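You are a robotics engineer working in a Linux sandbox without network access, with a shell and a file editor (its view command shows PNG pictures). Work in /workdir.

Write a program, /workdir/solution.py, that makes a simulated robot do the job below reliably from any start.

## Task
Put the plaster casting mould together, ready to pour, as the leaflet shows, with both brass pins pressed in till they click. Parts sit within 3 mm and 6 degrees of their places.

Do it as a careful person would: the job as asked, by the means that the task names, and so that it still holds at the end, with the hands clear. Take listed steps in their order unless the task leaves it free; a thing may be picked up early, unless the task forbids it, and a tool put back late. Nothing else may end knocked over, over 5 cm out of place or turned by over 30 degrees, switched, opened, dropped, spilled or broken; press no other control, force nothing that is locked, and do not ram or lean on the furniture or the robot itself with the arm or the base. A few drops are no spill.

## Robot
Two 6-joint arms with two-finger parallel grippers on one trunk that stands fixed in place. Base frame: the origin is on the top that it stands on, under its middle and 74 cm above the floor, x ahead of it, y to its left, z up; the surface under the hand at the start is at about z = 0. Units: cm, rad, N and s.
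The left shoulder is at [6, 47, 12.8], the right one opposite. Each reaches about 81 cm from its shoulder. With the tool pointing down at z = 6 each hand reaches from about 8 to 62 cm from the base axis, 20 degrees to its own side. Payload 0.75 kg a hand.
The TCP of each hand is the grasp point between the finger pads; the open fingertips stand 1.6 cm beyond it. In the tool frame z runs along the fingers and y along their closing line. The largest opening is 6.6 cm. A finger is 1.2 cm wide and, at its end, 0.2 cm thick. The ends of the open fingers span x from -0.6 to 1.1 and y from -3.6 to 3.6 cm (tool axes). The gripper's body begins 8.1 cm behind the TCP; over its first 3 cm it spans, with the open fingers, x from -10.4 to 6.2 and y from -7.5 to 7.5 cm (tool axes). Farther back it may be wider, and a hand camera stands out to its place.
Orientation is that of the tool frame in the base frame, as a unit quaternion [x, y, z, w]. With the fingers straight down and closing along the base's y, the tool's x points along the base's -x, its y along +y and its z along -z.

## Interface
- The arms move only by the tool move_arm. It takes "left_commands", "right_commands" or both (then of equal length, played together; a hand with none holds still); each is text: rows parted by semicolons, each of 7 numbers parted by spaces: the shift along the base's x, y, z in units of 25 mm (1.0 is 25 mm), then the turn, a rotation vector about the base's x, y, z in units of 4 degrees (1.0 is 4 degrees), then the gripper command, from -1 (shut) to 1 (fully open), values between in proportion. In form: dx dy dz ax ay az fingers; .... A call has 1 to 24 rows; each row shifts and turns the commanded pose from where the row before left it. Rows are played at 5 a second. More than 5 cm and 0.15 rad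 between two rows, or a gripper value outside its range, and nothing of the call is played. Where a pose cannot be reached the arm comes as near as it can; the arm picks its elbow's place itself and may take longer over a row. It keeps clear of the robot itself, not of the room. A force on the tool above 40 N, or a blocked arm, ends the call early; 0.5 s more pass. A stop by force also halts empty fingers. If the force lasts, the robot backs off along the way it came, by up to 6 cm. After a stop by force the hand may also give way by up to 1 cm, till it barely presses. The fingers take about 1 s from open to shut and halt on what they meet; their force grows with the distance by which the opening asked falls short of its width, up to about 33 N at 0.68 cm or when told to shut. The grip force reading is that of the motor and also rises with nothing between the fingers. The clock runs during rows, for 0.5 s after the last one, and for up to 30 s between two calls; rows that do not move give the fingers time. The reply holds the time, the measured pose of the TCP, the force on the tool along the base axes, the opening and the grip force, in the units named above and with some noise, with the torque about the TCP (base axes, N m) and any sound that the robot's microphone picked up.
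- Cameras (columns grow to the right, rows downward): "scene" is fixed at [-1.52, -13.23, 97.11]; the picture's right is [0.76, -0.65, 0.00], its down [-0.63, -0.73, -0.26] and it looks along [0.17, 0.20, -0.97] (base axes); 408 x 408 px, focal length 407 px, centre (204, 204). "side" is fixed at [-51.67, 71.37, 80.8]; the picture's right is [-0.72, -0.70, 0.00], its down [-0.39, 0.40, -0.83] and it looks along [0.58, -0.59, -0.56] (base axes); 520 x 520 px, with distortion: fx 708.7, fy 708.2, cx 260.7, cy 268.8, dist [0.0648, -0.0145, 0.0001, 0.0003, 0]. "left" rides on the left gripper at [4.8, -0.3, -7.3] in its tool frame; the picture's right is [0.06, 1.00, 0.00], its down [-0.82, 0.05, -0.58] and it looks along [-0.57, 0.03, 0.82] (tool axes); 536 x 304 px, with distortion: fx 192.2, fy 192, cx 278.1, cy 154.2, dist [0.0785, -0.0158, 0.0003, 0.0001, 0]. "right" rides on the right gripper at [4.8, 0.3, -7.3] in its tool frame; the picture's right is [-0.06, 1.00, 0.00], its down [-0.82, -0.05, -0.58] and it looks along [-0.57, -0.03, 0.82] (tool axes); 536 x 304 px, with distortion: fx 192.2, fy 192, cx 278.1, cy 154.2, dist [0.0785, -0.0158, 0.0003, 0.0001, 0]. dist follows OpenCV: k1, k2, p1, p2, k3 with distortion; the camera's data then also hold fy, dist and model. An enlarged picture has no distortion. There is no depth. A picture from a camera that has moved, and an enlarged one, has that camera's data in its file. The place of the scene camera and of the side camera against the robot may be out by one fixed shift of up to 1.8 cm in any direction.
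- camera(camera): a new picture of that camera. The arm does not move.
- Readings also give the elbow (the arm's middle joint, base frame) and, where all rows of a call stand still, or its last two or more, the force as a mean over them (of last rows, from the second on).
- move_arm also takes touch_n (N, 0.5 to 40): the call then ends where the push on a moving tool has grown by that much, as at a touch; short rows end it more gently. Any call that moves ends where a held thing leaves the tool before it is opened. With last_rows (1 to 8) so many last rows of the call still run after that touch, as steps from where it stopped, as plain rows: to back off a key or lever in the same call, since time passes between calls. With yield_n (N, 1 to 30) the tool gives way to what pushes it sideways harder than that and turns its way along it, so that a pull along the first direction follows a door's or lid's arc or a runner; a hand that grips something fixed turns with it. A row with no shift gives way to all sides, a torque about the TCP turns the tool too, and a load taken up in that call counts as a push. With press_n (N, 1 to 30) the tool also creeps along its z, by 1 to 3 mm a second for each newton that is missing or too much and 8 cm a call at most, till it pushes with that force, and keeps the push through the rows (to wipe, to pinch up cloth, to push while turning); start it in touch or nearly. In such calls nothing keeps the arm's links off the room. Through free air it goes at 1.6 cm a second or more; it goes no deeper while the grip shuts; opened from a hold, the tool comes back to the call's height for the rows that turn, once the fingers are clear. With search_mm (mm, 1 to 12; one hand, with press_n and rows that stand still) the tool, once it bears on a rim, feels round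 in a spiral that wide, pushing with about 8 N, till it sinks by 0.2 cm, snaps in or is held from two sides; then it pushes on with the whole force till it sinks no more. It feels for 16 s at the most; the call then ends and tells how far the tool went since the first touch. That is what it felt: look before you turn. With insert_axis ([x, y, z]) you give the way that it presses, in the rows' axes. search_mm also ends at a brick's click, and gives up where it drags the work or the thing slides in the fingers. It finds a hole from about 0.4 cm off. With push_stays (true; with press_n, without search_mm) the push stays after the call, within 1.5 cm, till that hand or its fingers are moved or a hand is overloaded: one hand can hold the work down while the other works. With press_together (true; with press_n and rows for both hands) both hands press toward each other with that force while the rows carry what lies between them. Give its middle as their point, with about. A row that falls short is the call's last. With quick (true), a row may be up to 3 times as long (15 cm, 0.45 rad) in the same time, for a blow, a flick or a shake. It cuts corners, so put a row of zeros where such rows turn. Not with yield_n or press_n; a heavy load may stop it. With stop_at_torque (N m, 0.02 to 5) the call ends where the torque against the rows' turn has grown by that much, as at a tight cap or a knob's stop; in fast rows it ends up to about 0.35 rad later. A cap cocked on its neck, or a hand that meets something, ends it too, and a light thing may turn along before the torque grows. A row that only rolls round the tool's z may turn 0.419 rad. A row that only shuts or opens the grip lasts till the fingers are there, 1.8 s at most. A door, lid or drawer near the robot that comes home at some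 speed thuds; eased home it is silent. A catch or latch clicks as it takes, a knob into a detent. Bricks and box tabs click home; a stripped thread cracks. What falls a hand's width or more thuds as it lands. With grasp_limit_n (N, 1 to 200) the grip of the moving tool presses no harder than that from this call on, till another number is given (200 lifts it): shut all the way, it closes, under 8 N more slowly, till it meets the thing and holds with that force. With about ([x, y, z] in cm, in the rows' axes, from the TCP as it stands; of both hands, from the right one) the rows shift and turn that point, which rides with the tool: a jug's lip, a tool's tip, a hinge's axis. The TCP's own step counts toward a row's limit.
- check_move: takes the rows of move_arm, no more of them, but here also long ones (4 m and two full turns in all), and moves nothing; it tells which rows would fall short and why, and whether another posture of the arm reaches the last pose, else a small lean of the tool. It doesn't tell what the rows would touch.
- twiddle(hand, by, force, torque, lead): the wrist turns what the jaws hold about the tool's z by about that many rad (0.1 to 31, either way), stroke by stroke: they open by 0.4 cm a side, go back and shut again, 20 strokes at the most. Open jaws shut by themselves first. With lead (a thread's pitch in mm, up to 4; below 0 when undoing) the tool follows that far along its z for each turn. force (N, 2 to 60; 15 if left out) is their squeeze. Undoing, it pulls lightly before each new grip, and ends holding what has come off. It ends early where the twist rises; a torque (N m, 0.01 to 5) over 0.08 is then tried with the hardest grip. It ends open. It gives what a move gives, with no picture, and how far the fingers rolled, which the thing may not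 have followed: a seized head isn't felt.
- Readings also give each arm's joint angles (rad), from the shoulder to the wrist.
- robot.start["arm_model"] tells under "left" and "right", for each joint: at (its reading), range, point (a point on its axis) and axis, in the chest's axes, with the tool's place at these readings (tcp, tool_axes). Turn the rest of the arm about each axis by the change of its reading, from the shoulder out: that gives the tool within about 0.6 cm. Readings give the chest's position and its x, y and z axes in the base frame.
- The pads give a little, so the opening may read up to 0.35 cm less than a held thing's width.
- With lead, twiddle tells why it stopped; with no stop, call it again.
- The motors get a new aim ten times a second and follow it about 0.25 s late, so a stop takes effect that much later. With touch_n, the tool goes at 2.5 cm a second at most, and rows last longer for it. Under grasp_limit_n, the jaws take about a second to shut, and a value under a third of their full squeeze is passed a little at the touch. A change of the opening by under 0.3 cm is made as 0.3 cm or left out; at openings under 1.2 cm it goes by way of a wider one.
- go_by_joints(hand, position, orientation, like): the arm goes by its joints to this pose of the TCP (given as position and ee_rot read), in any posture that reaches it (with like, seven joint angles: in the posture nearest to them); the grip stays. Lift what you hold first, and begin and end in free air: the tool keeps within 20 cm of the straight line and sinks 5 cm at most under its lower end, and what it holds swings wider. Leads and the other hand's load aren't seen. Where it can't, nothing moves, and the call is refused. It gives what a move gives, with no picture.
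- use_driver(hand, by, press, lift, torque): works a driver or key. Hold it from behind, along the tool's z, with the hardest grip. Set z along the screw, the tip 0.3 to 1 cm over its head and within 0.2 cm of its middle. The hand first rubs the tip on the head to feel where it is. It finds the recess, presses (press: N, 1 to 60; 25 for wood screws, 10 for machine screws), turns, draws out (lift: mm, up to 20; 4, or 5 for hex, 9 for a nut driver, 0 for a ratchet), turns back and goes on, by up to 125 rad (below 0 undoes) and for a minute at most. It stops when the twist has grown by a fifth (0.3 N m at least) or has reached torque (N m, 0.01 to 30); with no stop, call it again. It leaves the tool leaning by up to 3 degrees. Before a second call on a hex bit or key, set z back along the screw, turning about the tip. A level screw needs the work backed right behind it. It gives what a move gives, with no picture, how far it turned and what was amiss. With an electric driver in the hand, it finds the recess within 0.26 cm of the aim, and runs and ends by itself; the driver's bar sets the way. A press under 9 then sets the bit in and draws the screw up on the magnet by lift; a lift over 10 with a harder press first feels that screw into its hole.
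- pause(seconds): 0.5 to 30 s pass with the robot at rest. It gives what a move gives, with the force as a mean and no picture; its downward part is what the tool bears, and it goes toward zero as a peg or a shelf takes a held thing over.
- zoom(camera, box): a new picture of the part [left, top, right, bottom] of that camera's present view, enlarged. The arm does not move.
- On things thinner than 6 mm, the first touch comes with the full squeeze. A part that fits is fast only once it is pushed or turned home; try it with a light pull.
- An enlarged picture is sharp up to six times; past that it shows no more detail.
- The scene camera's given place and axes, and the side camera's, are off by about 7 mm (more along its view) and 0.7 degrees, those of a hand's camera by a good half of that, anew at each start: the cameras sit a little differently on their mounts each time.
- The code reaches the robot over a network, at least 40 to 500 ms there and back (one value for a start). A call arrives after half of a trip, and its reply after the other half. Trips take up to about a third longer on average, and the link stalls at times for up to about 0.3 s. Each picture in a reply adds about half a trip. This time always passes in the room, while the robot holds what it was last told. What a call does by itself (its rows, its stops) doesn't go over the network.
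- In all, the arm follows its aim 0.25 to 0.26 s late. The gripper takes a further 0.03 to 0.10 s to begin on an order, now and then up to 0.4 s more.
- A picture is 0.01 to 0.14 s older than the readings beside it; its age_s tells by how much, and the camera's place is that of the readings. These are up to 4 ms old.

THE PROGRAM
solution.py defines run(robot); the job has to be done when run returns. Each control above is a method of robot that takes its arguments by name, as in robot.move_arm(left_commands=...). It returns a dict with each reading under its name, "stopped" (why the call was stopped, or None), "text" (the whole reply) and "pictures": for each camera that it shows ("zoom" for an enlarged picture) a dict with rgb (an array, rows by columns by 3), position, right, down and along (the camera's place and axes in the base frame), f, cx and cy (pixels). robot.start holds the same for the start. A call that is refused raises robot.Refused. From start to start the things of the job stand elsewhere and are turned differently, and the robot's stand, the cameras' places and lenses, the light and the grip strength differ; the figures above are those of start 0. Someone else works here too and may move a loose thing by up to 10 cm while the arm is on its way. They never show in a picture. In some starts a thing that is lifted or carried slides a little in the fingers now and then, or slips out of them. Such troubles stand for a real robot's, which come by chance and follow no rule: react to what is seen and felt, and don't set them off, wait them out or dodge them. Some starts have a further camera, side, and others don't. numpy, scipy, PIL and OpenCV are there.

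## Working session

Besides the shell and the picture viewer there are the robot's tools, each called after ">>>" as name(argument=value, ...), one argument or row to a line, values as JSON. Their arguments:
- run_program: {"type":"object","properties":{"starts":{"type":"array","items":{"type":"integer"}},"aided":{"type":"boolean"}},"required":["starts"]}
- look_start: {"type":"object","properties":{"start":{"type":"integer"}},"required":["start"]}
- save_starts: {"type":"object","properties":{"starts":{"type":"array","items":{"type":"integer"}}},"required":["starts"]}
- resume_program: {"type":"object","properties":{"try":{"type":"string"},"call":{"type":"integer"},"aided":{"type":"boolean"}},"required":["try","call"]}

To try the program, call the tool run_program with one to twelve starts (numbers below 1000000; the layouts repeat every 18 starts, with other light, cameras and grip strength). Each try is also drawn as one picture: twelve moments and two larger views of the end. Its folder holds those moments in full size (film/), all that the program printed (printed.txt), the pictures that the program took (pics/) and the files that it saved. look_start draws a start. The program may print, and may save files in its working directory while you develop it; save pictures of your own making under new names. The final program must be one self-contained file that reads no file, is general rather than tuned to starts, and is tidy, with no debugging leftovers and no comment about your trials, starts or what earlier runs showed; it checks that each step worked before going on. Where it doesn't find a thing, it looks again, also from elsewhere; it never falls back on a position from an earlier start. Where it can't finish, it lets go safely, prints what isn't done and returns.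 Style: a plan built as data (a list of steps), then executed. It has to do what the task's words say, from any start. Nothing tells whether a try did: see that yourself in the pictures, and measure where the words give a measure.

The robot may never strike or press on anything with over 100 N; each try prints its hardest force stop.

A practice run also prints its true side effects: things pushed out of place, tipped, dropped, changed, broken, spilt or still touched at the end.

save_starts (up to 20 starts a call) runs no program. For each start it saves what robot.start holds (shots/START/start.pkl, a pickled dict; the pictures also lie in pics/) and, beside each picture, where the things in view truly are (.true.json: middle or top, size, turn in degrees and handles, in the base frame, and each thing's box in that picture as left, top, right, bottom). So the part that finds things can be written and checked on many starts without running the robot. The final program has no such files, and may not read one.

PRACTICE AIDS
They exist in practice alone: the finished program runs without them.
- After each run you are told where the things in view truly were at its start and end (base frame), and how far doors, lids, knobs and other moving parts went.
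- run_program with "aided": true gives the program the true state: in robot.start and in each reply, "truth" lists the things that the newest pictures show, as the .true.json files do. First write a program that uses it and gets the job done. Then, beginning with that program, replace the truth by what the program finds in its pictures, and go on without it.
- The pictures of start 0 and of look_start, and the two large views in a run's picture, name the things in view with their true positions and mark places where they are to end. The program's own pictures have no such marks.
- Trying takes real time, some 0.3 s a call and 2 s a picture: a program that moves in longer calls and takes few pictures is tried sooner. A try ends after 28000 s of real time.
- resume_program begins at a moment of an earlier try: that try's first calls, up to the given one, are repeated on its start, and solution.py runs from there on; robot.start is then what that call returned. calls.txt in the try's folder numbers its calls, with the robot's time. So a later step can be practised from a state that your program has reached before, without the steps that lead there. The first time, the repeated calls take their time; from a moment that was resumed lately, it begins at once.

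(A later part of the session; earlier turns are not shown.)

```bash
cd /workdir && cat src/50_*.py
```

```text
# ------------------------------------------------------------------ the lie of the table

CELL = 0.25
MAP_X, MAP_Y = np.arange(-20, 95, CELL), np.arange(-80, 80, CELL)
MAP_POINTS = grid(MAP_X, MAP_Y).reshape(len(MAP_X), len(MAP_Y), 2)
WORK_AREA = np.array([(-7, -56), (78, 50)])
POLE = Shape([lathe([(4.5, 0), (4.5, 9)], sides=16),
              np.vstack([ring(2.6, 9, sides=12), ring(3.2, 70, (-14, 0), sides=12)])], step=5)
PEDESTAL = Shape([lathe([(10.5, 0), (10.5, 2.2)], sides=16), lathe([(6.5, 0), (6.5, 17)], sides=16)], step=5)
LEAFLET_STAND = Shape([[(x, y, z) for x in (-21, 21) for y, z in ((-9.65, 0), (-9.65, 0.5), (5.4, 26.5), (9.7, 0))]],
                      step=5)
CLOTH_TINT = ((-2.0, -0.15), (-1.0, 2.0))


def map_cells(points):
    return tuple(np.clip(np.rint((points[..., k] - axis[0]) / CELL).astype(int), 0, len(axis) - 1)
                 for k, axis in enumerate((MAP_X, MAP_Y)))


def raise_heights(heights, shape, pose):
    for solid, planes in zip(shape.solids, shape.planes):
        rows, cols = map_cells(moved(pose, solid))
        part = np.s_[rows.min():rows.max() + 1, cols.min():cols.max() + 1]
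        planes = planes @ inverse(pose)
        rise = np.where(np.abs(planes[:, 2]) < 1e-6, 1e-6, planes[:, 2])
        levels = (0.03 * (1 - rise ** 2) - planes[:, 3] - MAP_POINTS[part] @ planes[:, :2].T) / rise
        top, bottom = levels[..., rise > 0].min(-1), levels[..., rise < 0].max(-1)
        heights[part] = np.maximum(heights[part], np.where(top >= bottom, top, 0))


class Terrain:
    """A height map that tells how much room there is round points."""
    REACHES = np.array([-1, 0, 1, 2, 3, 4, 6, 8, 12, 16, 22, 30])

    def __init__(self, heights):
        self.heights = heights
        kernels = [cv2.getStructuringElement(form, (3, 3)) for form in (cv2.MORPH_CROSS, cv2.MORPH_RECT)]
        grown = itertools.accumulate(range(self.REACHES[-1]), lambda h, k: cv2.dilate(h, kernels[k % 2]),
                                     initial=heights)
        layers = [layer for k, layer in enumerate(grown) if k in self.REACHES]
        self.layers = np.stack([cv2.erode(heights, kernels[0])] + layers, -1)
        self.least = np.r_[-np.inf, (self.REACHES[:-1] + 0.5) * CELL].astype(np.float32)

    def room(self, points):
        above = points[..., 2:].astype(np.float32) - self.layers[map_cells(points)]
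        return np.maximum(above, self.least).min(-1)


# ------------------------------------------------------------------ the things on it, and the cameras

GOOD_MATCH, NO_MATCH = 0.42, 0.28
SEARCHES = {  # for the parts that have no colour of their own: ways to lie, likeliest first, and the match needed
    HALF: [([(down, ALL_ROUND) for down in (-Z, (0.2, 0, -1))], 0.44),
           ([(down, ALL_ROUND) for down in ((0.1, 0.2, -1), (0.1, -0.2, -1), (-0.2, 0, -1))], 0.44),
           (HALF.rests[1:], 0.58)],
    COLLAR: [(COLLAR.rests[:1], 0.5), ([((0.3, 0, -1), ALL_ROUND)], 0.5), (COLLAR.rests[1:], 0.65)]}


class Thing(Node):
    def __init__(self, kind, local, parent=None):
        super().__init__(local, parent)
        self.kind, self.goal, self.presses, self.shunts, self.clicked = kind, None, 0, 0, False
        self.match, self.doubted, self.ambiguous = 1.0, False, bool(kind.lookalikes)

    @property
    def middle(self):
        return moved(self.pose, self.kind.shape.centre)

    @property
    def item(self):
        return self.kind.shape, self.pose

    def may_have_moved(self, shifts, turns):
        self.loosen(spread(shifts, turns), shift(self.middle))


class Camera(Node):
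    def __init__(self, robot, name, arm=None):
        picture = robot.start["pictures"][name]
        self.robot, self.name, self.white = robot, name, None
        self.size, self.lens = np.array(picture["rgb"].shape[1::-1]), View.of(picture)
        super().__init__(inverse(arm.pose) @ self.lens.pose if arm else self.lens.pose, arm)

    def current(self, view):
        view.pose, view.white = self.pose, self.white
        return view

    def picture(self):
        return self.current(View.of(self.robot.camera(camera=self.name)["pictures"][self.name]))

    def close_up(self, point, reach):
        """A picture that shows at least `reach` round a point, enlarged unless the camera rides on a hand."""
        if self.parent:
            return self.picture()
        lens = self.current(self.lens)
        half = np.clip(reach * lens.pixels_per_cm(point), self.size[0] / 12, self.size.min() / 2 - 1)
        middle = np.clip(lens.project(point) + (self.size - lens.size) / 2, half + 0.5, self.size - half - 0.5)
        reply = self.robot.zoom(camera=self.name, box=np.r_[middle - half, middle + half].tolist())
        return self.current(View.of(reply["pictures"]["zoom"]))

    def mosaic(self):
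        """The whole work area in one sharp picture."""
        view = self.picture()
        detail = view.pixels_per_cm(np.r_[WORK_AREA.mean(0), 0])
        whole, side = view.cut((0, 0), view.size, 8.5 / detail), self.size[0] * detail / 8.5
        area = view.project(np.insert(grid(*np.linspace(*WORK_AREA, 20).T), 2, 0, axis=1))
        area = area[view.contains(area)]
        counts = np.ceil(np.ptp(area, axis=0) / side).astype(int)
        for pixel in grid(*map(np.linspace, area.min(0) + side / 2, area.max(0) - side / 2, counts)):
            if np.any(np.abs(area - pixel).max(1) < side / 2):
                spot = view.on_level(pixel, 0)
                whole.paste(self.close_up(spot, 0.52 * side / view.pixels_per_cm(spot)))
        return whole


class World:
    """All that is known of the things. `places` lists for each part where it belongs on the foot."""

    def __init__(self, robot, places):
        self.belief, self.things, self.mirages, self.places = Belief(), [], [], places
        self.cloth, self.unseen = np.zeros((2, *MAP_POINTS.shape[:2]), bool)
        self.arms = [self.belief.add(Arm(robot, name), spread(0.012, 0.04)) for name in ("right", "left")]
        self.fixed = [self.belief.add(Camera(robot, name), spread(1.3, 0.012))
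                      for name in ("scene", "side") if name in robot.start["pictures"]]
        for arm in self.arms:
            arm.camera = self.belief.add(Camera(robot, arm.name, arm), spread((0.25, 0.25, 0.5), 0.005))

    def all_of(self, kind):
        return [thing for thing in self.things if thing.kind is kind]

    @property
    def foot(self):
        return self.all_of(FOOT)[0]

    @property
    def board(self):
        return self.all_of(BOARD)[0]

    @property
    def is_calibrated(self):
        return any(arm.calibrated for arm in self.arms)

    def fixtures(self):
        return [(POLE, np.eye(4))] + [(PEDESTAL, shift(arm.shoulder * (1, 1, 0))) for arm in self.arms]

    def heights(self, without=()):
        heights = np.zeros(MAP_POINTS.shape[:2], np.float32)
        for thing in self.things:
            if thing not in without and thing.parent not in self.arms:
                raise_heights(heights, LEAFLET_STAND if thing.kind is LEAFLET else thing.kind.shape, thing.pose)
            if thing.kind is BOARD:
                for *seat, radius in SEATS[PIN] + SEATS[FUNNEL]:
                    heights[np.linalg.norm(MAP_POINTS - moved(thing.pose, seat)[:2], axis=2) < radius] = seat[2]
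        return heights

    def ground(self):
        """The heights of all that loose parts can lie on."""
        return self.heights([thing for thing in self.things if thing.kind not in (BOARD, FOOT) and not thing.goal])

    def heaps(self):
        """The heights allowed for cloth, and for whatever may lie out of sight where no part is known to be."""
        unknown = self.unseen.astype(np.uint8)
        for thing in self.things:
            if thing.kind in PARTS and thing.parent is None:
                cell = map_cells(thing.middle)
                cv2.circle(unknown, (int(cell[1]), int(cell[0])), int((thing.kind.shape.radius + 5) / CELL), 0, -1)
        return np.minimum(2 * CELL * cv2.distanceTransform(unknown | self.cloth, cv2.DIST_L2, 3), 12)

    def obstacles(self, without=()):
        heights = np.maximum(self.heights(without), self.heaps())
        if not self.is_calibrated:
            heights = cv2.dilate(heights, np.ones((17, 17))) + 1.0
        for item in self.fixtures():
            raise_heights(heights, *item)
        return heights

    def screens(self, camera, without=()):
        """All that may stand in a camera's way."""
        screens = [(thing.kind.tinted, thing.pose, 0.0 if thing.kind in (BOARD, FOOT) else 0.04)
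                   for thing in self.things if thing not in without]
        for arm in self.arms:
            frames = arm.frames(arm.q + arm.offsets)
            screens += [(*item, 0.06) for item in arm.fingers(FINGERS) if arm not in without]
            if arm is not camera.parent:
                screens += [(PALM, frames[5], 0.3), (LINK, frames[1], 0.3), (LINK, frames[2], 0.3)]
        return screens + [(POLE, np.eye(4), 0.0)]

    # -------------------------------------------------------------- following things that are known

    def align(self, camera, view, node, items, screens, detail):
        """Lay items that ride on a node over a picture. Gives the motion, and what to tell the belief."""
        view = camera.current(view)
        edges = expected_edges(view, items, screens)
        if edges.weights.sum() < 25:
            return None, None
        about = edges.points.mean(0)
        slopes = self.belief.slopes(node, about, camera)
        doubt = self.belief.doubt(slopes) + spread(0.025, 0.003)
        found = register(view, items, doubt, about, screens, detail)
        return twisted(found.closest, about), (slopes, doubt, found.twist, found.covariance)

    def observe(self, camera, view, thing, enough=GOOD_MATCH):
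        """Correct the belief by a picture of a thing. Tells whether it is there, or None if that cannot be told."""
        screens = self.screens(camera, [thing])
        motion, news = self.align(camera, view, thing, [thing.item], screens, thing.kind.detail)
        if motion is None:
            return None
        score, seen = quality(view, thing.kind, motion @ thing.pose, screens)
        _, doubt, twist, _ = news
        if score < enough or twist @ np.linalg.solve(doubt, twist) > 40:
            return None if seen < 0.4 or NO_MATCH < score < enough else False
        self.belief.absorb(*news)
        if thing.kind is FOOT and seen > 0.5:
            on, _ = tint_spots(camera.current(view), *thing.item, screens)
            camera.white = np.median(sample(view.rgb, on[None])[0], axis=0).astype(np.float32)
        return True

    def refit(self, camera, view, thing, leeways, at, guesses=(), ceiling=1.0):
        """Observe a thing that may have slid or tipped, or be at another guess, taking the least leeway that fits.

        A match that is better than `ceiling` earns no more leeway.
        """
        screens, known, options = self.screens(camera, [thing]), self.belief.covariance, []
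        for (level, leeway), (rank, guess) in itertools.product(enumerate(leeways), enumerate([thing.local, *guesses])):
            thing.local, self.belief.covariance = guess, known.copy()
            thing.loosen(leeway, thing.pose @ at)
            motion, news = self.align(camera, view, thing, [thing.item], screens, thing.kind.detail)
            sound = motion is not None and news[2] @ np.linalg.solve(news[1], news[2]) < 25
            score = quality(view, thing.kind, motion @ thing.pose, screens)[0] if sound else 0.0
            merit = max(min(score, ceiling), GOOD_MATCH) - 0.04 * level - 0.03 * (rank > 0)
            options.append((merit, max(score, GOOD_MATCH), guess, self.belief.covariance))
        _, thing.match, thing.local, self.belief.covariance = max(options, key=lambda option: option[0])
        return self.observe(camera, view, thing)

    def tell_apart(self, camera, view, thing):
        """Settle by a picture which way round a thing lies, if one way matches clearly best."""
        kind, screens, motions = thing.kind, self.screens(camera, [thing]), (np.eye(4), *thing.kind.lookalikes)
        poses = [fitted_pose(camera.current(view), kind, thing.pose @ m, spread(0.35, 0.08), screens) for m in motions]
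        scores = np.array([quality(view, kind, pose, screens)[0] for pose in poses])
        best = scores.argmax()
        if scores[best] > max(scores[0] + 0.05, GOOD_MATCH):
            thing.displace(motions[best])
            thing.may_have_moved(0.35, 0.08)
            self.observe(camera, view, thing)
            self.rest(thing)
        thing.ambiguous = scores[best] < max(np.sort(scores)[-2] + 0.11, 0.65)

    def has_toppled(self, camera, view, kind, pose, without=()):
        """Whether a picture shows a coloured part that should stand at a pose much rather as lying there."""
        if not kind.tint:
            return False
        spot = self.ground_at(camera.current(view), view.project(moved(pose, kind.shape.centre)[None]))[0]
        lying, _ = identify(view, kind, spot, [rest for rest in kind.rests if rest[0][2] > -0.9],
                            self.screens(camera, [*without, self.board, self.foot]))
        return lying > max(quality(view, kind, pose, self.screens(camera, without))[0] + 0.12, 0.65)

    def review(self, camera, view, without=()):
        """Observe all that a picture shows sharply. Gives the things that it shows not to be there."""
        return [thing for thing in self.things
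                if thing not in without and thing.kind not in (LEAFLET, BOARD) and thing.parent not in self.arms
                and camera.current(view).pixels_per_cm(thing.middle) > 0.7 * thing.kind.detail
                and self.observe(camera, view, thing) is False]

    def share_seen(self, lens, pose, thing):
        """How much of a thing a camera would see from a pose."""
        view = View(lens.rgb, pose, lens.f, lens.centre)
        screens = [(*other.item, 0.0) for other in self.things if other is not thing] + [(POLE, np.eye(4), 0.0)]
        return in_sight(view, moved(thing.pose, thing.kind.shape.inner), screens).mean()

    def observe_fingers(self, arm, view):
        blades, screens = arm.fingers(BLADES), []
        motion, news = self.align(arm.camera, view, arm, blades, screens, 8.0)
        if agreement(view, [(shape, motion @ pose) for shape, pose in blades])[0] > 0.6:
            self.belief.absorb(*news)

    def look(self, things, cameras):
        """Look at things with cameras. Tells for each whether it is where it is thought to be (None: unseen)."""
        verdicts = [[] for _ in things]
        for camera in cameras:
            points = np.vstack([moved(thing.pose, thing.kind.shape.inner) for thing in things])
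            shown = in_sight(camera.current(camera.lens), points, self.screens(camera, things))
            if shown.mean() < 0.05:
                continue
            middle = (points.min(0) + points.max(0)) / 2
            view = camera.close_up(middle, np.linalg.norm(points - middle, axis=1).max() + 2)
            for thing, verdict in zip(things, verdicts):
                verdict.append(self.observe(camera, view, thing))
        return [True if True in verdict else False if False in verdict else None for verdict in verdicts]

    def rest(self, thing):
        """Use that a thing rests on what is under it, and flat where it can."""
        kind = thing.kind
        ground = self.ground()
        down = -thing.pose[2, :3]
        if kind.is_round and abs(down[2]) < 0.99:
            thing.displace(turn(Z * ((np.arctan2(down[1], down[0]) + SPIN / 2) % SPIN - SPIN / 2)))
        tilt = levelling(kind, thing.pose)
        skin = np.vstack([kind.shape.corners, kind.shape.points])
        points = moved(turn(tilt, thing.middle) @ thing.pose, skin)
        levels = ground[map_cells(points[points[:, 2] < points[:, 2].min() + 0.15])]
        flat = np.ptp(levels) < 0.1 and np.linalg.norm(tilt) < (0.2 if kind.shape.radius < 3 else 0.08)
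        if flat or not kind.grasps:
            height = {FOOT: BOARD_TOP, BOARD: 0}.get(kind, np.median(levels)) - points[:, 2].min()
            self.belief.measure(self.belief.slopes(thing, thing.middle)[2:5], np.r_[height, tilt[:2]],
                                (0.03, *[0.04 / kind.shape.radius] * 2))
        else:
            points = moved(thing.pose, skin)
            gaps = points[:, 2] - cv2.erode(ground, np.ones((3, 3)))[map_cells(points)]
            self.belief.measure(self.belief.slopes(thing, points[gaps.argmin()])[2:3], -gaps.min(keepdims=True), 0.4)

    # -------------------------------------------------------------- finding things

    def missing(self):
        return [kind for kind, count in WANTED.items() if len(self.all_of(kind)) < count]

    def forget(self, thing):
        self.things = [other for other in self.things if thing not in (other, other.parent)]

    def is_free(self, kind, pose):
        """Whether a thing could be there without being in something that is known."""
        points = moved(pose, kind.shape.inner)
        solids = [(thing.kind.tinted, thing.pose, 0.0) for thing in self.things if thing.kind is not LEAFLET]
        solids += [(LEAFLET_STAND, thing.pose @ shift(0, 0, -1), -0.7) for thing in self.all_of(LEAFLET)]
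        slack = 0.3 if self.is_calibrated else 2.5
        solids += [(shape, at @ shift(0, 0, -1.6 * slack), -slack) for shape, at in self.fixtures()]
        return kind not in PARTS or all(np.mean(shape.distance(moved(inverse(at), points)) < margin) < 0.25
                                        for shape, at, margin in solids)

    def ground_at(self, view, pixels):
        """Where the rays through pixels meet the mould, or else a level between the table's and the board's."""
        spots = view.on_level(pixels, 0.8)
        if self.all_of(BOARD) and self.all_of(FOOT):
            mould = [thing for thing in self.things if thing.goal and thing.kind in (HALF, COLLAR)] + [self.foot]
            for level in np.arange(BOARD_TOP + FOOT_TOP, 18, 0.8):
                tops = view.on_level(pixels, level)
                for thing in mould:
                    hit = thing.kind.shape.distance(moved(inverse(thing.pose), tops - 0.4 * Z)) < 0
                    spots[hit] = tops[hit]
        return spots

    def candidates(self, camera, view, kind, rests):
        """Spots in a picture where a thing of some kind may lie, best first."""
        found, kept, screens = [], [], self.screens(camera, self.all_of(BOARD) + self.all_of(FOOT))
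        spacing = view.f * (0.12 if kind is HALF else 0.2)
        for spot in self.ground_at(view, grid(*[np.arange(spacing / 3, n + spacing / 2, spacing) for n in view.size])):
            reach = 0.55 * spacing / view.pixels_per_cm(spot)
            near = np.all(np.abs(spot[:2] - np.clip(spot[:2], *WORK_AREA)) < reach)
            if kind in PARTS:
                near &= BOARD.shape.distance(moved(inverse(self.board.pose), spot[None]))[0] < reach + 16
            if near and (camera.parent is None or np.linalg.norm(spot - view.eye) < 45):
                found += seek(view, kind, ways_to_lie(kind, rests, spot), reach, places=3)
        for _, pose in sorted(found, key=lambda entry: -entry[0]):
            under = np.r_[moved(pose, kind.shape.centre)[:2], moved(pose, kind.shape.corners)[:, 2].min()]
            spot = self.ground_at(view, view.project(under[None]))[0]
            pose = shift(spot - under) @ pose
            apart = all(np.linalg.norm(spot - other) > 0.7 * kind.shape.radius for other in kept)
            if apart and np.all(spot[:2] == np.clip(spot[:2], *WORK_AREA)) and self.is_free(kind, pose) \
                    and in_sight(view, moved(pose, kind.shape.inner), screens).mean() > 0.25:
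                kept.append(spot)
                yield spot

    def adopt(self, camera, view, kind, pose, doubt):
        thing = self.belief.add(Thing(kind, pose), np.zeros((6, 6)))
        thing.ride_on(camera)
        self.belief.restate(thing, np.zeros((6, len(self.belief.covariance))))
        thing.ride_on(None)
        thing.may_have_moved(doubt, (kind.tilt / 2, kind.tilt / 2, 0.05))
        self.things.append(thing)
        self.observe(camera, view, thing)
        if thing.ambiguous:
            self.tell_apart(camera, view, thing)
        return thing

    def find_seated(self, camera, view, kind, poses):
        """Add things that a picture shows at any of some exact poses."""
        screens = self.screens(camera)
        for pose in poses:
            middle = moved(pose, kind.shape.centre)
            if kind in self.missing() and all(np.linalg.norm(thing.middle - middle) > 1.5 for thing in self.all_of(kind)):
                pose = fitted_pose(view, kind, pose, spread(0.15, 0.03), screens, reach=5)
                score, seen = quality(view, kind, pose, screens)
                if score > 0.55 and seen > 0.3 and not self.has_toppled(camera, view, kind, pose):
                    self.adopt(camera, view, kind, pose, 0.2)

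    def find_leaflet(self, camera, view):
        """The leaflet stands behind the board and faces it."""
        tried = [self.board.pose @ shift(0, 29, 0) @ turn(Z * heading) for heading in np.arange(-25, 26, 2.5) * DEG]
        options = []
        for _, pose in seek(view, LEAFLET, tried, 20, places=3, poses=3):
            pose = fitted_pose(view, LEAFLET, pose, spread((1, 1, 0.05), (0.002, 0.002, 0.04)), reach=12)
            options.append((quality(view, LEAFLET, pose, self.screens(camera))[0], pose))
        score, pose = max(options, key=lambda option: option[0], default=(0.0, None))
        if score > NO_MATCH:
            self.things.append(self.belief.add(Thing(LEAFLET, inverse(self.board.pose) @ pose, self.board),
                                               spread(0.5, 0.01)))

    def find(self, camera, view, kind):
        """Add the things of a kind that are missing, as far as a picture shows them."""
        if kind not in self.missing() or (kind not in (BOARD, FOOT) and {BOARD, FOOT} & set(self.missing())):
            return
        view = camera.current(view)
        if kind is LEAFLET:
            return self.find_leaflet(camera, view)
        if kind in PARTS:
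            self.find_seated(camera, view, kind, [self.board.pose @ shift(seat[:3]) for seat in SEATS.get(kind, ())]
                             + [self.foot.pose @ place for owner, place in self.places if owner is kind])
        for rests, enough in SEARCHES.get(kind, [(kind.rests, 0.58 if kind in PARTS else 0.44)]):
            judged = []
            for spot in itertools.islice(self.candidates(camera, view, kind, rests), 7):
                if kind not in self.missing():
                    return
                if camera.parent is None and any(mirage.kind is kind and np.linalg.norm((mirage.middle - spot)[:2]) < 1.5
                                                 for mirage in self.mirages):
                    continue
                screens = self.screens(camera, self.all_of(BOARD) + self.all_of(FOOT))
                score, pose = identify(view, kind, spot, rests, screens)
                if 0.42 < score < 0.72 and view.pixels_per_cm(spot) < 2 * kind.detail and camera.parent is None:
                    score, pose = identify(camera.close_up(spot, 2 * kind.shape.radius), kind, spot, rests, screens)
                if score > enough + 0.12 and self.is_free(kind, pose):
                    self.rest(self.adopt(camera, view, kind, pose, 1.0))
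                elif score > enough:
                    judged.append((score, pose))
            for _, pose in sorted(judged, key=lambda entry: -entry[0]):
                if kind in self.missing() and self.is_free(kind, pose):
                    self.rest(self.adopt(camera, view, kind, pose, 1.0))
            if kind not in self.missing():
                return

    def map_cloth(self, camera, view):
        """Mark each big patch of cloth colour, and what the picture leaves out away from the board."""
        points = np.insert(MAP_POINTS, 2, 1.5, axis=2)
        cloth = sample(camera.current(view).likeness(CLOTH_TINT), view.project(points)) > 0.5
        for thing in self.all_of(CLAMP) + self.all_of(LEAFLET):
            cloth[cloth] = ~thing.kind.shape.hides(moved(inverse(thing.pose), view.eye),
                                                   moved(inverse(thing.pose), points[cloth] * (1, 1, 0.1)), grow=0.5)
        cloth = cv2.morphologyEx(cloth.astype(np.uint8), cv2.MORPH_OPEN, np.ones((3, 3)))
        cloth = cv2.morphologyEx(cloth, cv2.MORPH_CLOSE, cv2.getStructuringElement(cv2.MORPH_ELLIPSE, (17, 17)))
        _, labels, stats, _ = cv2.connectedComponentsWithStats(cloth)
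        self.cloth = (cloth > 0) & (stats[labels, cv2.CC_STAT_AREA] * CELL ** 2 > 25)
        beyond_board = np.abs(moved(inverse(self.board.pose), points)) - BOARD.shape.corners.max(0)
        self.unseen = ~view.contains(view.project(points)) & (beyond_board[..., :2].max(2) > 5)
```

```bash
cd /workdir && cat src/60_*.py
```

```text
# ------------------------------------------------------------------ choosing how to move

STAND_OFF, LIFT = 5.0, 4.0
RELAY_COST, LEG_COST = 5.0, 0.8
DOWN = turn(Y * np.pi)
ARM_BALLS = {1: np.array([(0, 0, 18, 3.6), (0, 0, 24, 3.6), (0, 0, 30, 3.6), (6, 0, 30, 3.8)]),
             2: np.array([(0, 0, z, 3.4) for z in (6, 12, 18, 24, 30)]), 5: PALM_BALLS}


@dataclass(eq=False)
class Step:
    """One part to fit, with its pose on the foot."""
    name: str
    kind: Kind
    place: np.ndarray
    entry: float                # how far above its place it meets what takes it
    drops: tuple = (0.0,)       # the heights above its place from which it may be let go
    aside: tuple = (0, 0, 0)    # the side from which it comes in, to keep clear of its neighbours
    rests_on: Kind = FOOT
    press: float = 0.0          # the force with which it may be pressed home
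    clicks: bool = False
    slides: bool = False        # whether it can be drawn into place where it sits

    @property
    def rise(self):
        return self.entry + 1.8


@dataclass
class Goal:
    """Where a step's part is to go: halfway between its place and where the parts that bear it would have it."""
    step: Step
    foot: Thing
    bearers: list

    @property
    def pose(self):
        spot = self.step.place[:3, 3]
        slips = [moved(thing.local @ inverse(thing.goal.step.place), spot) - spot for thing in self.bearers]
        return self.foot.pose @ shift(np.mean(slips or [0 * spot], axis=0) * (0.5, 0.5, 0)) @ self.step.place


def raised(pose, height):
    return shift(0, 0, height) @ pose


def backed(pose, distance):
    return pose @ shift(0, 0, -distance)


def variants(kind):
    """The motions that leave a part looking the same."""
    spins = SPIN * np.arange(round(ALL_ROUND / SPIN) if kind.is_round else 1)
    return np.array([twin @ turn(Z * spin) for twin in kind.twins for spin in spins])


def crowding(room, wanted):
    return np.where(room > -0.15, np.maximum(1 - room / wanted, 0) ** 2, np.inf)


class Space:
    """The room that an arm has among the things as they lie. A cost is infinite where a move cannot be made.

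    `slack` lets the joints pass their working ranges by a little, for a part that is in the hand already.
    """

    def __init__(self, arm, terrain, slack=0.0):
        self.arm, self.terrain, self.slack = arm, terrain, slack

    def rooms(self, q, openings):
        """The least room round the fingers, and round the rest of the arm, in each posture."""
        frames = self.arm.frames(q + self.arm.offsets)
        finger = FINGER_POINTS + np.multiply.outer(openings / 2, Y)[..., None, :]
        fingers = moved(frames[5], np.concatenate([finger, finger * (1, -1, 1)], -2))
        body = [(self.terrain.room(moved(frames[k], balls[:, :3])) - balls[:, 3]).min(-1)
                for k, balls in ARM_BALLS.items()]
        return self.terrain.room(fingers + TIP_LEEWAY).min(-1), np.min(body, axis=0)

    def rate(self, stages):
        """The cost of passing through stages, each a stack of tool poses with the openings of the fingers."""
        cost = np.where(stages[0][0][..., 2, 2] < 0.2, 0.0, np.inf)
        postures = np.zeros((len(stages), *cost.shape, 6))
        for q, (poses, _) in zip(postures, stages):
            live = np.isfinite(cost)
            q[live] = self.arm.readings_at(poses[live])
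            sound = (posture_room(q) > -self.slack) & (np.abs(q - postures[0]).max(-1) < 1)
            cost[~sound] = np.inf
        for q, (_, openings) in zip(postures, stages):
            live = np.isfinite(cost)
            fingers, body = self.rooms(q[live], np.broadcast_to(openings, cost.shape)[live])
            cost[live] = np.maximum(cost[live], 5 * crowding(fingers, 0.55) + 6 * crowding(body, 1.8))
        return cost + np.max(strain(postures), axis=0)

    def rate_handling(self, tools, widths, openings, rise):
        """The cost of coming along the fingers to tool poses, shutting and rising; or of the reverse."""
        return self.rate([(backed(tools, back), openings) for back in (0, 1.5, 3, STAND_OFF)]
                         + [(raised(tools, up), widths) for up in (rise / 2, rise)])

    def rate_grasps(self, kind, grasps, poses, rise=LIFT):
        """The cost of handling a part at poses, for each of its variants and each grasp."""
        tools = (poses[..., None, :, :] @ variants(kind))[..., None, :, :] @ np.array([g.pose for g in grasps])
        widths, openings = np.array([(g.width, g.opening) for g in grasps]).T
        repeats = sum(3 * np.exp(-np.sum((tools - failed)[..., :3, :] ** 2 * (3, 3, 3, 0.2), axis=(-1, -2)))
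                      for failed in self.arm.failures)
        return self.rate_handling(tools, widths, openings, rise) + 0.4 * np.maximum(-tools[..., 2, 0], 0) + repeats

    def rate_stops(self, kind, stops):
        """The same for the best variant at each of many stops."""
        return np.vstack([self.rate_grasps(kind, kind.grasps, stops[k:k + 16]).min(1) for k in range(0, len(stops), 16)])

    def rate_goal(self, kind, grasps, goal):
        """The same at a goal, for each height from which the part is let go."""
        return np.array([self.rate_grasps(kind, grasps, raised(goal.pose, drop), goal.step.rise - drop) + 0.8 * drop
                         for drop in goal.step.drops])

    def viewpoints(self, point, distance):
        """Tool poses from which the hand's camera has a point before it, with their costs."""
        ahead = moved(self.arm.camera.local, distance * unit((0, -0.3, 1)))
        angles = grid(np.arange(0, 360, 20), np.arange(-40, 61, 20))
        poses = np.array([shift(point) @ turn(Z * heading) @ turn(Y * lean) @ DOWN @ shift(-ahead)
                          for heading, lean in angles * DEG])
        return poses, self.rate([(poses, WIDEST), (raised(poses, -2.5), WIDEST)]) + 2.0 * (angles[:, 1] < -30)

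    def least_room(self, q):
        arm = self.arm
        fingers, body = self.rooms(q, np.array(arm.width))
        if arm.held is None:
            return np.minimum(fingers, body)
        skin = arm.held.kind.shape.points
        load = moved(arm.pose_at(q), moved(arm.held.local, skin[::1 + len(skin) // 80]))
        return np.min([fingers, body, self.terrain.room(load).min(-1)], axis=0)

    def route(self, goal):
        """Joint readings to pass through on a clear way to a posture, with as wide a berth as can be had."""
        arm, dice, ends = self.arm, np.random.default_rng(0), np.array([self.arm.q, goal])
        poses, rooms = arm.pose_at(ends), self.least_room(ends)
        higher = arm.readings_at(np.vstack([raised(poses, up) for up in (3, 7, 13)]))
        anchors = np.vstack([ends, higher[posture_room(higher) > 0]])
        a, b = dice.choice(anchors, (2, 240))
        strays = dice.normal((0, -0.7, -0.4, 0, 0, 0), (1, 1, 1, 0.5, 1, 0.5), a.shape) * dice.uniform(0, 0.5, (240, 1))
        stations = np.clip(a + (b - a) * np.clip(dice.uniform(-0.4, 1.4, a.shape), 0, 1) + strays, *JOINT_RANGE.T)

        def is_clear(q):
            away = np.linalg.norm(arm.pose_at(q)[:, None, :3, 3] - poses[:, :3, 3], axis=2)
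            wanted = np.min(np.minimum(rooms, 0.7 * rooms) - 0.1 + 0.07 * berth * away, axis=1)
            return self.least_room(q) >= np.minimum(wanted, berth)

        for berth in (2.4, 1.4, 0.7):
            inner = np.vstack([anchors[2:], stations])
            path = shortest_path(np.vstack([ends, inner[is_clear(inner)]]), is_clear)
            if path is not None:
                return path
        raise Trouble(f"the {arm.name} arm has no clear way")


def shortest_path(stations, is_clear):
    """The stations to pass from the first to the second, trying straight legs between them as they are needed."""
    lengths = np.linalg.norm((stations[:, None] - stations) * (1, 1, 1, 0.4, 0.5, 0.2), axis=2)
    lengths, tried = lengths + LEG_COST, set()
    for _ in range(1200):
        distances, toward = dijkstra(lengths, indices=1, return_predecessors=True)
        if np.isinf(distances[0]):
            break
        path = [0]
        while path[-1] != 1:
            path.append(toward[path[-1]])
        for i, j in set(zip(path[:-1], path[1:])) - tried:
            tried.add((i, j))
            a, b = stations[[i, j]]
            if not is_clear(np.linspace(a, b, 2 + int(30 * np.abs(b - a).max()))).all():
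                lengths[i, j] = lengths[j, i] = np.inf
        if np.isfinite(lengths[path[:-1], path[1:]]).all():
            return stations[path[1:]]
    return None


def strain(q):
    """The cost of postures near the ends of the joints' ranges, stretched far, or with a straight wrist."""
    return (2.5 * crowding(posture_room(q), 0.06) + 1.5 * np.maximum(1 - (q[..., 2] - 0.5) / 0.5, 0) ** 2
            + 1.5 * np.maximum(1 - (q[..., 4] - 0.28) / 0.4, 0) ** 2)


def best_index(costs):
    return np.unravel_index(np.argmin(costs), costs.shape)


@dataclass
class Transfer:
    """One carry of a part: by which arm and grasp, on which variant of it, and to which stops if not to its place."""
    cost: float
    thing: Thing
    arm: Arm
    variant: np.ndarray
    grasp: Grasp
    stops: np.ndarray = ()


def resting_places(world, thing, dense=False, ignoring=(), rests=None):
    """Poses on free parts of the board, some way apart, where a part can be set down between two carries."""
    kind, poses, (spacing, step) = thing.kind, [], (4.0, 20 * DEG) if dense else (9.0, 30 * DEG)
    free = np.abs(world.obstacles([thing, *ignoring]) - BOARD_TOP) < 0.4
    room = CELL * cv2.distanceTransform(free.astype(np.uint8), cv2.DIST_L2, 3)
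    spots = moved(world.board.pose, grid(np.arange(-33, 34), np.arange(-12, 13), [BOARD_TOP]))
    for lying in resting_poses(kind, rests or kind.rests[:kind.steady], step):
        rooms = room[map_cells(spots[:, None] + moved(lying, np.vstack([kind.shape.corners, kind.shape.inner])))].min(1)
        while rooms.max() > (0.7 if kind is HALF else 2.0):
            spot = spots[rooms.argmax()]
            poses.append(shift(spot) @ lying)
            rooms[np.linalg.norm(spots - spot, axis=1) < spacing] = 0
    return np.reshape(poses, (-1, 4, 4))


def plan_transfer(world, thing, goal, stops=(), ignoring=()):
    """The best next carry of a part: straight to its goal or by way of some stops; with no goal, just to a stop."""
    kind, terrain = thing.kind, Terrain(world.obstacles([thing, *ignoring]))
    spaces, flaws = [Space(arm, terrain) for arm in world.arms], np.array([g.cost for g in kind.grasps])
    take = np.array([space.rate_grasps(kind, kind.grasps, thing.pose) for space in spaces]) + flaws
    give = np.full_like(take[:, 0], np.inf)
    if goal:
        give = np.array([space.rate_goal(kind, kind.grasps, goal).min(axis=(0, 1)) for space in spaces])
    onward = give
    if len(stops) and np.isfinite(take).any():
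        there = np.array([space.rate_stops(kind, stops) for space in spaces])
        for _ in range(2):
            beyond = (there + flaws + onward[:, None]).min(axis=(0, 2))[:, None] if goal else 0.0
            via = there + RELAY_COST + beyond
            onward = np.minimum(give, via.min(1))
    total = take + onward[:, None]
    hand, variant, grasp = best_index(total)
    transfer = Transfer(total.min(), thing, world.arms[hand], variants(kind)[variant], kind.grasps[grasp])
    if onward[hand, grasp] < give[hand, grasp]:
        costs = via[hand, :, grasp]
        transfer.stops = stops[np.argsort(costs)[:np.sum(costs < costs.min() + 1.0)]]
    return transfer


def cheapest(transfers):
    return min(transfers, key=lambda transfer: transfer.cost)


def plan_delivery(world, things, goal, ignoring=()):
    """The best next carry of any of some parts toward a goal, with ever more stops to choose from till it is good."""
    best = cheapest(plan_transfer(world, thing, goal, (), ignoring) for thing in things)
    for dense, good in ((False, 1.3 * RELAY_COST), (True, 3 * RELAY_COST)):
        if best.cost > good:
            best = cheapest(plan_transfer(world, thing, goal, resting_places(world, thing, dense, ignoring), ignoring)
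                            for thing in things)
    return best


def plan_move(world, things, goal):
    """The best next carry for a goal: that of one of the parts meant for it, or of another that is in their way."""
    best = plan_delivery(world, things, goal)
    others = [other for other in world.things if other.kind in PARTS and not other.goal]
    if best.cost < 2.5 * RELAY_COST or (ideal := plan_delivery(world, things, goal, others)).cost >= best.cost - RELAY_COST:
        return best
    sites = np.array([moved(pose, ideal.thing.kind.shape.centre)
                      for pose in (ideal.thing.pose, goal.pose, *ideal.stops[:1])])
    for other in others:
        distance = np.linalg.norm(sites - other.middle, axis=1).min()
        if other is not ideal.thing and distance < 16:
            stops = resting_places(world, other)
            away = np.linalg.norm(moved(stops, other.kind.shape.centre[None]) - sites, axis=2).min(1)
            clearing = plan_transfer(world, other, None, stops[away > 26])
            if clearing.cost > 2 * RELAY_COST:
                clearing = plan_transfer(world, other, None, stops[away > 18])
            clearing.cost += (min(plan_delivery(world, [ideal.thing], goal, [other]).cost, 100 + distance)
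                              + RELAY_COST * other.shunts)
            best = cheapest([best, clearing])
    return best
```

```bash
cd /workdir && cat src/70_*.py
```

```text
# ------------------------------------------------------------------ what the hands do

NUDGES = 0.12 * np.array([(0, 0, 0), (0, 0, 0), (1, 1, 0), (-1, -1, 0), (1, -1, 0), (-1, 1, 0)])
IN_FINGERS = [spread((0.06, 0.015, 0.06), (0.012, 0.028, 0.008)) * scale ** 2 for scale in (0.3, 1, 4, 9)]
AT_REST = [spread((0.06, 0.06, 0.08), 0.02) * scale ** 2 for scale in (1, 4, 10)]
SEATED = [spread(0.1, (0.004, 0.004, 0.03)), *AT_REST]


class Worker:
    def __init__(self, world):
        self.world = world

    def space(self, arm, without=()):
        return Space(arm, Terrain(self.world.obstacles(without)), slack=0.018 if arm.held else 0.0)

    # -------------------------------------------------------------- getting about

    def park(self, arm):
        if np.abs(arm.q - PARKED).max() > 0.2:
            arm.follow(self.space(arm).route(PARKED))

    def travel(self, arm, pose):
        for other in self.world.arms:
            if other is not arm:
                self.park(other)
        arm.follow(self.space(arm).route(arm.readings_at(pose)))

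    def get_ready(self):
        """Take both arms up above all things, and aside."""
        for arm in self.world.arms:
            arm.take_over(max(33 - arm.pose[2, 3], 1.0))
            arm.follow([np.r_[arm.q[0], PARKED[1:5], arm.q[5]], PARKED])

    def get_clear(self, arm):
        """Bring a hand out into free air and set down what it still holds."""
        if arm.held and not self.still_holds(arm):
            self.world.forget(arm.held)
            arm.held = None
        if self.space(arm).least_room(arm.q) < 2:
            ways = [Z] if arm.held else [-arm.pose[:3, 2], unit(Z - arm.pose[:3, 2]), Z]
            for pose in (shift(distance * way) @ arm.pose for distance in (4, 2) for way in ways):
                if posture_room(arm.readings_at(pose)) > -0.03:
                    arm.glide(pose, pace=0.3)
                    break
        if arm.astray:
            arm.take_over(1.0)
        if arm.held:
            self.set_down(arm)

    # -------------------------------------------------------------- looking

    def view_of(self, arm, thing, distance, earlier, along=(0, 0, 0)):
        """Take a hand to where a thing shows well, unlike from some earlier postures, and rather along an axis."""
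        poses, costs = self.space(arm).viewpoints(thing.middle, distance)
        postures = arm.readings_at(poses)
        costs += 0.2 * np.linalg.norm(postures - arm.q, axis=1)
        costs -= 14 * np.abs(unit((poses @ arm.camera.local)[:, :3, 3] - thing.middle) @ along)
        for q in earlier:
            costs += 4 * np.exp(-np.linalg.norm((postures - q) * (2, 2, 2, 1, 1, 0.7), axis=1))
        for k in np.flatnonzero(np.isfinite(costs)):
            costs[k] -= 8 * self.world.share_seen(arm.camera.lens, poses[k] @ arm.camera.local, thing)
        if np.isfinite(costs.min()):
            self.travel(arm, poses[costs.argmin()])
        earlier.append(arm.q)

    def calibrate(self, arm):
        """Learn an arm's errors by looking at the foot from postures that differ."""
        world, good = self.world, 0
        with world.belief.on_trial():
            for attempt in range(7):
                self.view_of(arm, world.foot, 28 - 2.5 * good, arm.outlooks)
                arm.set_jaws((WIDEST, 3.5, 1.5, 5.0)[attempt % 4])
                view = arm.camera.picture()
                world.observe_fingers(arm, view)
                good += bool(world.observe(arm.camera, view, world.foot, enough=0.68 - 0.01 * len(arm.outlooks)))
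                if good > 1:
                    world.review(arm.camera, view, without=[world.foot])
                if good == 4:
                    arm.calibrated = True
                    return
            raise Trouble(f"the {arm.name} hand does not make out the foot")

    def hand_views(self):
        """Pictures from the hands, first of the places that the camera overhead cannot see."""
        world, scene = self.world, self.world.fixed[0]
        spots = moved(world.board.pose, grid(np.arange(-42, 43, 1.5), np.arange(-21, 22, 1.5), [1.5]))
        spots = spots[world.obstacles()[map_cells(spots)] < 2]
        unseen = np.where(in_sight(scene.current(scene.lens), spots, world.screens(scene)), 0.05, 1.0)
        for mirage in world.mirages[-2:]:
            unseen[np.linalg.norm((spots - mirage.middle)[:, :2], axis=1) < 4] = 10
        near = np.linalg.norm(spots[:, None] - spots, axis=2) < 9
        for _ in range(10):
            spot, options = spots[np.argmax(near @ unseen)], []
            for arm in world.arms:
                poses, costs = self.space(arm).viewpoints(spot, 26)
                for pose in poses[costs < min(costs.min() + 1.5, 6)]:
                    lens = View(arm.camera.lens.rgb, pose @ arm.camera.local, arm.camera.lens.f, arm.camera.lens.centre)
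                    seen = np.linalg.norm(spots - lens.eye, axis=1) < 36
                    seen[seen] = in_sight(lens, spots[seen], [(*thing.item, 0.5) for thing in world.things
                                                              if thing.kind is not BOARD])
                    options.append((unseen @ seen, arm, pose, seen))
            unseen[np.linalg.norm(spots - spot, axis=1) < 9] *= 0.5
            if options:
                _, arm, pose, seen = max(options, key=lambda option: option[0])
                unseen[seen] *= 0.03
                self.travel(arm, pose)
                arm.set_jaws(WIDEST)
                yield arm, arm.camera.picture()

    def survey(self):
        """Bring what is known of all things up to date with the fixed cameras."""
        world = self.world
        for arm in world.arms:
            self.park(arm)
        for camera in world.fixed:
            view = camera.mosaic()
            for thing in world.review(camera, view):
                if camera is world.fixed[0]:
                    world.forget(thing)
            for kind in world.missing():
                world.find(camera, view, kind)
            if camera is world.fixed[0] and camera.white is not None:
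                world.map_cloth(camera, view)
            if not world.missing():
                break
        if {BOARD, FOOT} & set(world.missing()):
            raise Trouble("the foot on its board is not to be seen")

    def shows(self, arm, thing, earlier):
        """Whether a thing is borne out from a new side."""
        self.view_of(arm, thing, 17, earlier)
        arm.set_jaws(WIDEST)
        return self.world.refit(arm.camera, arm.camera.picture(), thing, AT_REST, shift(thing.kind.shape.centre))

    def make_sure(self, thing):
        """Look at a thing from the side till it is clear which way round it lies."""
        for arm in sorted(self.world.arms, key=lambda arm: np.linalg.norm(arm.shoulder - thing.middle)):
            earlier = []
            while thing.ambiguous and len(earlier) < 2:
                self.view_of(arm, thing, 17, earlier, along=thing.pose[:3, 1])
                arm.set_jaws(WIDEST)
                view = arm.camera.picture()
                if self.world.refit(arm.camera, view, thing, AT_REST, shift(thing.kind.shape.centre)) is False:
                    self.lose(thing)
                self.world.tell_apart(arm.camera, view, thing)
        thing.ambiguous = False

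    def lose(self, thing):
        if self.world.look([thing], self.world.fixed) == [True]:
            self.world.mirages.append(thing)
        self.world.forget(thing)
        raise Trouble(f"the {thing.kind.name} is not where it was thought to be")

    def search(self, kinds):
        """Look with the hands for things that the fixed cameras do not show."""
        world = self.world
        for arm, view in self.hand_views():
            world.review(arm.camera, view)
            known = list(world.things)
            for kind in world.missing():
                world.find(arm.camera, view, kind)
            for thing in [thing for thing in world.things if thing not in known]:
                if not self.shows(arm, thing, [arm.q]):
                    world.forget(thing)
            if not kinds & set(world.missing()):
                return

    # -------------------------------------------------------------- picking up

    def confirm(self, arm, thing):
        """Look closely at a thing that is about to be taken, and at its neighbours."""
        world, view, stand = self.world, arm.camera.picture(), arm.pose
        world.observe_fingers(arm, view)
        is_there = world.refit(arm.camera, view, thing, AT_REST, shift(thing.kind.shape.centre))
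        for other in world.review(arm.camera, view, without=[thing]):
            verdict = world.look([other], world.fixed)[0]
            if verdict is False or (verdict is None and not other.doubted):
                other.doubted = True
                raise Trouble(f"the {other.kind.name} seems to have been moved")
        if is_there is None and (is_there := self.shows(arm, thing, [arm.q])):
            self.travel(arm, stand)
        if not is_there:
            self.lose(thing)
        if moved(thing.pose, thing.kind.shape.corners)[:, 2].min() < BOARD_TOP + 1:
            world.rest(thing)

    def pick(self, transfer):
        """Take a part and lift it. Does nothing if a close look shows that the grasp has to be chosen anew."""
        thing, arm, grasp, kind = transfer.thing, transfer.arm, transfer.grasp, transfer.thing.kind
        thing.displace(transfer.variant)

        def cost():
            return self.space(arm, [thing]).rate_grasps(kind, [grasp], thing.pose)[0, 0]

        planned = cost()
        self.travel(arm, backed(thing.pose @ grasp.pose, STAND_OFF))
        arm.set_jaws(WIDEST)
        self.confirm(arm, thing)
        if cost() > planned + 1.5:
            return
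        arm.set_jaws(grasp.opening)
        arm.settle(backed(thing.pose @ grasp.pose, 2.4), within=0.15)
        if self.world.look([thing], [arm.camera]) == [False]:
            raise Trouble(f"the {kind.name} has gone from under the hand")
        arm.settle(backed(thing.pose @ grasp.pose, 1.2), within=0.09)
        way = (thing.pose @ grasp.pose - arm.pose)[:3, 3] - kind.feel_down * Z
        blocked = arm.push(unit(way), np.linalg.norm(way), limit=4) < np.linalg.norm(way) - 0.9
        if not blocked:
            arm.set_jaws(0)
        if blocked or not -0.5 < arm.width - grasp.width < 0.35:
            arm.failures.append(thing.pose @ grasp.pose)
            arm.set_jaws(max(grasp.opening, arm.width + 0.4 * (not blocked)))
            raise Trouble(f"the fingers did not get the {kind.name}")
        arm.held, arm.grasp, thing.goal, thing.match = thing, grasp, None, 1.0
        thing.ride_on(arm)
        thing.loosen(spread((0.05, 0.2, 0.05), (0.06, 0.04, 0.06)), arm.pose @ shift(TIP))
        arm.glide(raised(arm.pose, LIFT), pace=0.3)
        self.check_hold(arm, arm.camera.picture())

    @staticmethod
    def still_holds(arm):
        return arm.width > min(0.6 * arm.grasp.width, 1.5)

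    def check_hold(self, arm, view):
        """See how the part lies in the fingers, and that it is still there."""
        thing, pinch = arm.held, inverse(arm.held.local) @ shift(TIP)
        if not self.still_holds(arm) or self.world.refit(arm.camera, view, thing, IN_FINGERS, pinch,
                                                         ceiling=thing.match + 0.04) is False:
            raise Trouble(f"the {thing.kind.name} has slipped in the {arm.name} hand")

    # -------------------------------------------------------------- putting down

    @staticmethod
    def hold(arm):
        return Grasp(inverse(arm.held.local), arm.grasp.width, 0.0)

    def sight(self, arm, goal, cameras=()):
        """Look at the held part and at what is to take it."""
        world, view = self.world, arm.camera.picture()
        self.check_hold(arm, view)
        if world.observe(arm.camera, view, goal.foot) is False and world.look([goal.foot], world.fixed) != [True]:
            raise Trouble("the foot is not where it was thought to be")
        for thing in world.things:
            if thing.goal:
                world.observe(arm.camera, view, thing)
        world.look([goal.foot, *goal.bearers, arm.held], cameras)

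    def put(self, arm, goal):
        """Bring the held part over its place, lower it in, let go and see how it sits."""
        thing, step = arm.held, goal.step
        costs = self.space(arm).rate_goal(step.kind, [self.hold(arm)], goal)[..., 0]
        if not np.isfinite(costs.min()):
            raise Trouble(f"the {step.name} cannot be put in as it is held")
        drop, variant = best_index(costs)
        drop, aside = step.drops[drop], goal.pose[:3, :3] @ step.aside
        thing.displace(inverse(variants(step.kind)[variant]))

        def over(height, offset):
            return shift(height * Z + offset) @ goal.pose @ inverse(thing.local)

        def lower(limit):
            """Go down to where the part may be let go; gives the height that is left."""
            height = (thing.pose - goal.pose)[2, 3]
            return height - arm.push(-Z, height - drop + 0.5 * (drop == 0), limit, thing.local[:3, 3])

        self.travel(arm, over(step.rise, aside))
        goal.foot.may_have_moved((0.03, 0.03, 0.003), (0.0005, 0.0005, 0.004))
        self.sight(arm, goal, self.world.fixed)
        for nudge in NUDGES:
            for height, offset, within in ((0.8, 0.3 * aside, 0.12), (0.35, nudge, 0.08)):
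                arm.settle(over(step.entry + height, offset), within, thing.local[:3, 3])
                self.sight(arm, goal)
            arm.settle(over(step.entry + 0.35, nudge), 0.055, thing.local[:3, 3])
            left = lower(5)
            if left < max(drop + 0.25, step.entry - 0.35):
                break
            arm.glide(raised(arm.pose, 0.8), pace=0.2)
        else:
            raise Trouble(f"the {step.name} does not go in")
        if left > drop + 0.4:
            lower(10)
        thing.goal, thing.presses, thing.clicked = goal, 0, arm.clicked
        self.let_go(arm, goal.foot)
        self.inspect(arm, thing)

    def set_down(self, arm, stops=()):
        """Lower the held part onto the board by feel: at one of some stops, or else wherever and however it can be."""
        thing = arm.held
        for poses in (np.reshape(stops, (-1, 4, 4)), resting_places(self.world, thing),
                      resting_places(self.world, thing, rests=[(-thing.pose[2, :3], ALL_ROUND)])):
            costs = self.space(arm).rate_grasps(thing.kind, [self.hold(arm)], poses)
            if np.isfinite(costs).any():
                break
        else:
            raise Trouble(f"there is no room to set the {thing.kind.name} down")
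        place, variant, _ = best_index(costs + np.linspace(0, 1, len(costs))[:, None, None])
        tool = poses[place] @ variants(thing.kind)[variant] @ inverse(thing.local)
        self.travel(arm, raised(tool, LIFT))
        arm.settle(raised(tool, 1.8), within=0.2)
        arm.push(-Z, 3.0, limit=4)
        self.let_go(arm, None)
        thing.shunts += 1
        thing.may_have_moved(0.15, 0.04)
        self.world.rest(thing)

    def let_go(self, arm, base):
        thing, arm.held = arm.held, None
        thing.ride_on(base)
        arm.set_jaws(max(arm.grasp.opening, arm.width + 0.8))
        arm.glide(backed(arm.pose, 2), pace=0.2)
        arm.glide(backed(arm.pose, STAND_OFF - 2))

    def inspect(self, arm, thing):
        """See where a part has come to rest after the hand has left it."""
        world, foot, earlier = self.world, thing.goal.foot, []
        left_at, home = thing.local, inverse(foot.pose) @ thing.goal.pose
        for attempt in range(3):
            thing.local = home
            if attempt or world.share_seen(arm.camera.lens, arm.camera.pose, thing) < 0.45 \
                    or self.space(arm).rooms(arm.q, np.array(WIDEST))[0] < 0.5:
                thing.local = blend(home, left_at, 0.3)
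                self.view_of(arm, thing, 17, earlier)
                thing.local = home
            arm.set_jaws(WIDEST)
            view = arm.camera.picture()
            world.review(arm.camera, view, without=[thing])
            if world.refit(arm.camera, view, thing, SEATED, shift(thing.kind.shape.centre),
                           [left_at, blend(home, left_at, 0.5)]):
                if world.has_toppled(arm.camera, view, thing.kind, thing.pose, [thing]):
                    break
                world.look([foot, thing], world.fixed)
                if thing.local[2, 3] > home[2, 3] - 0.3:
                    return
        world.forget(thing)
        raise Trouble(f"the {thing.kind.name} has not stayed where it was put")

    def press(self, thing):
        """Push a part home from above with the shut fingertips, and draw it into place if it slides."""
        world, goal = self.world, thing.goal
        top = Z * thing.kind.shape.corners[:, 2].max()
        turns = np.array([turn(Z * heading) @ turn((roll, pitch, 0)) @ DOWN for heading, roll, pitch in
                          grid(np.arange(0, 360, 15), np.arange(-15, 16, 5), np.arange(-35, 36, 5)) * DEG])
        touches = TIP + np.outer(np.clip(-turns[:, 2, 0] * 4, -0.4, 0.4), X)
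        tools = np.array([shift(moved(thing.pose, top)) @ tool @ shift(-touch) for tool, touch in zip(turns, touches)])
        travel = max((thing.pose - goal.pose)[2, 3], 0.0)
        costs = np.array([self.space(arm, [thing]).rate([(raised(tools, up), 0.0) for up in (0, -travel, 1.5, 3.5)])
                          + 0.15 * np.linalg.norm(arm.readings_at(tools) - arm.q, axis=1)
                          for arm in world.arms]) + 25 * (1 + turns[:, 2, 2])
        thing.presses += 1
        if not np.isfinite(costs.min()):
            raise Trouble(f"no hand can press on the {thing.kind.name}")
        hand, k = best_index(costs)
        arm = world.arms[hand]

        def over(height):
            return shift(moved(thing.pose, top) + height * Z) @ turns[k] @ shift(-touches[k])

        self.travel(arm, over(3.5))
        arm.set_jaws(4.0)
        world.look([goal.foot, thing], [arm.camera])
        arm.set_jaws(0)
        arm.settle(over(0.4), within=0.08, point=touches[k])
        if arm.push(-Z, travel + 1.1, goal.step.press, touches[k]) > travel + 1.0 and not arm.clicked:
            world.forget(thing)
            raise Trouble(f"the fingertips did not meet the {thing.kind.name}")
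        thing.clicked |= arm.clicked
        if goal.step.slides:
            way = (moved(goal.pose, top) - moved(thing.pose, top)) * (1, 1, 0)
            arm.push(unit(way), np.linalg.norm(way), 7, touches[k], bearing=5)
        arm.glide(raised(arm.pose, 1.0), pace=0.2)
        arm.glide(over(3.5))
        self.inspect(arm, thing)
```

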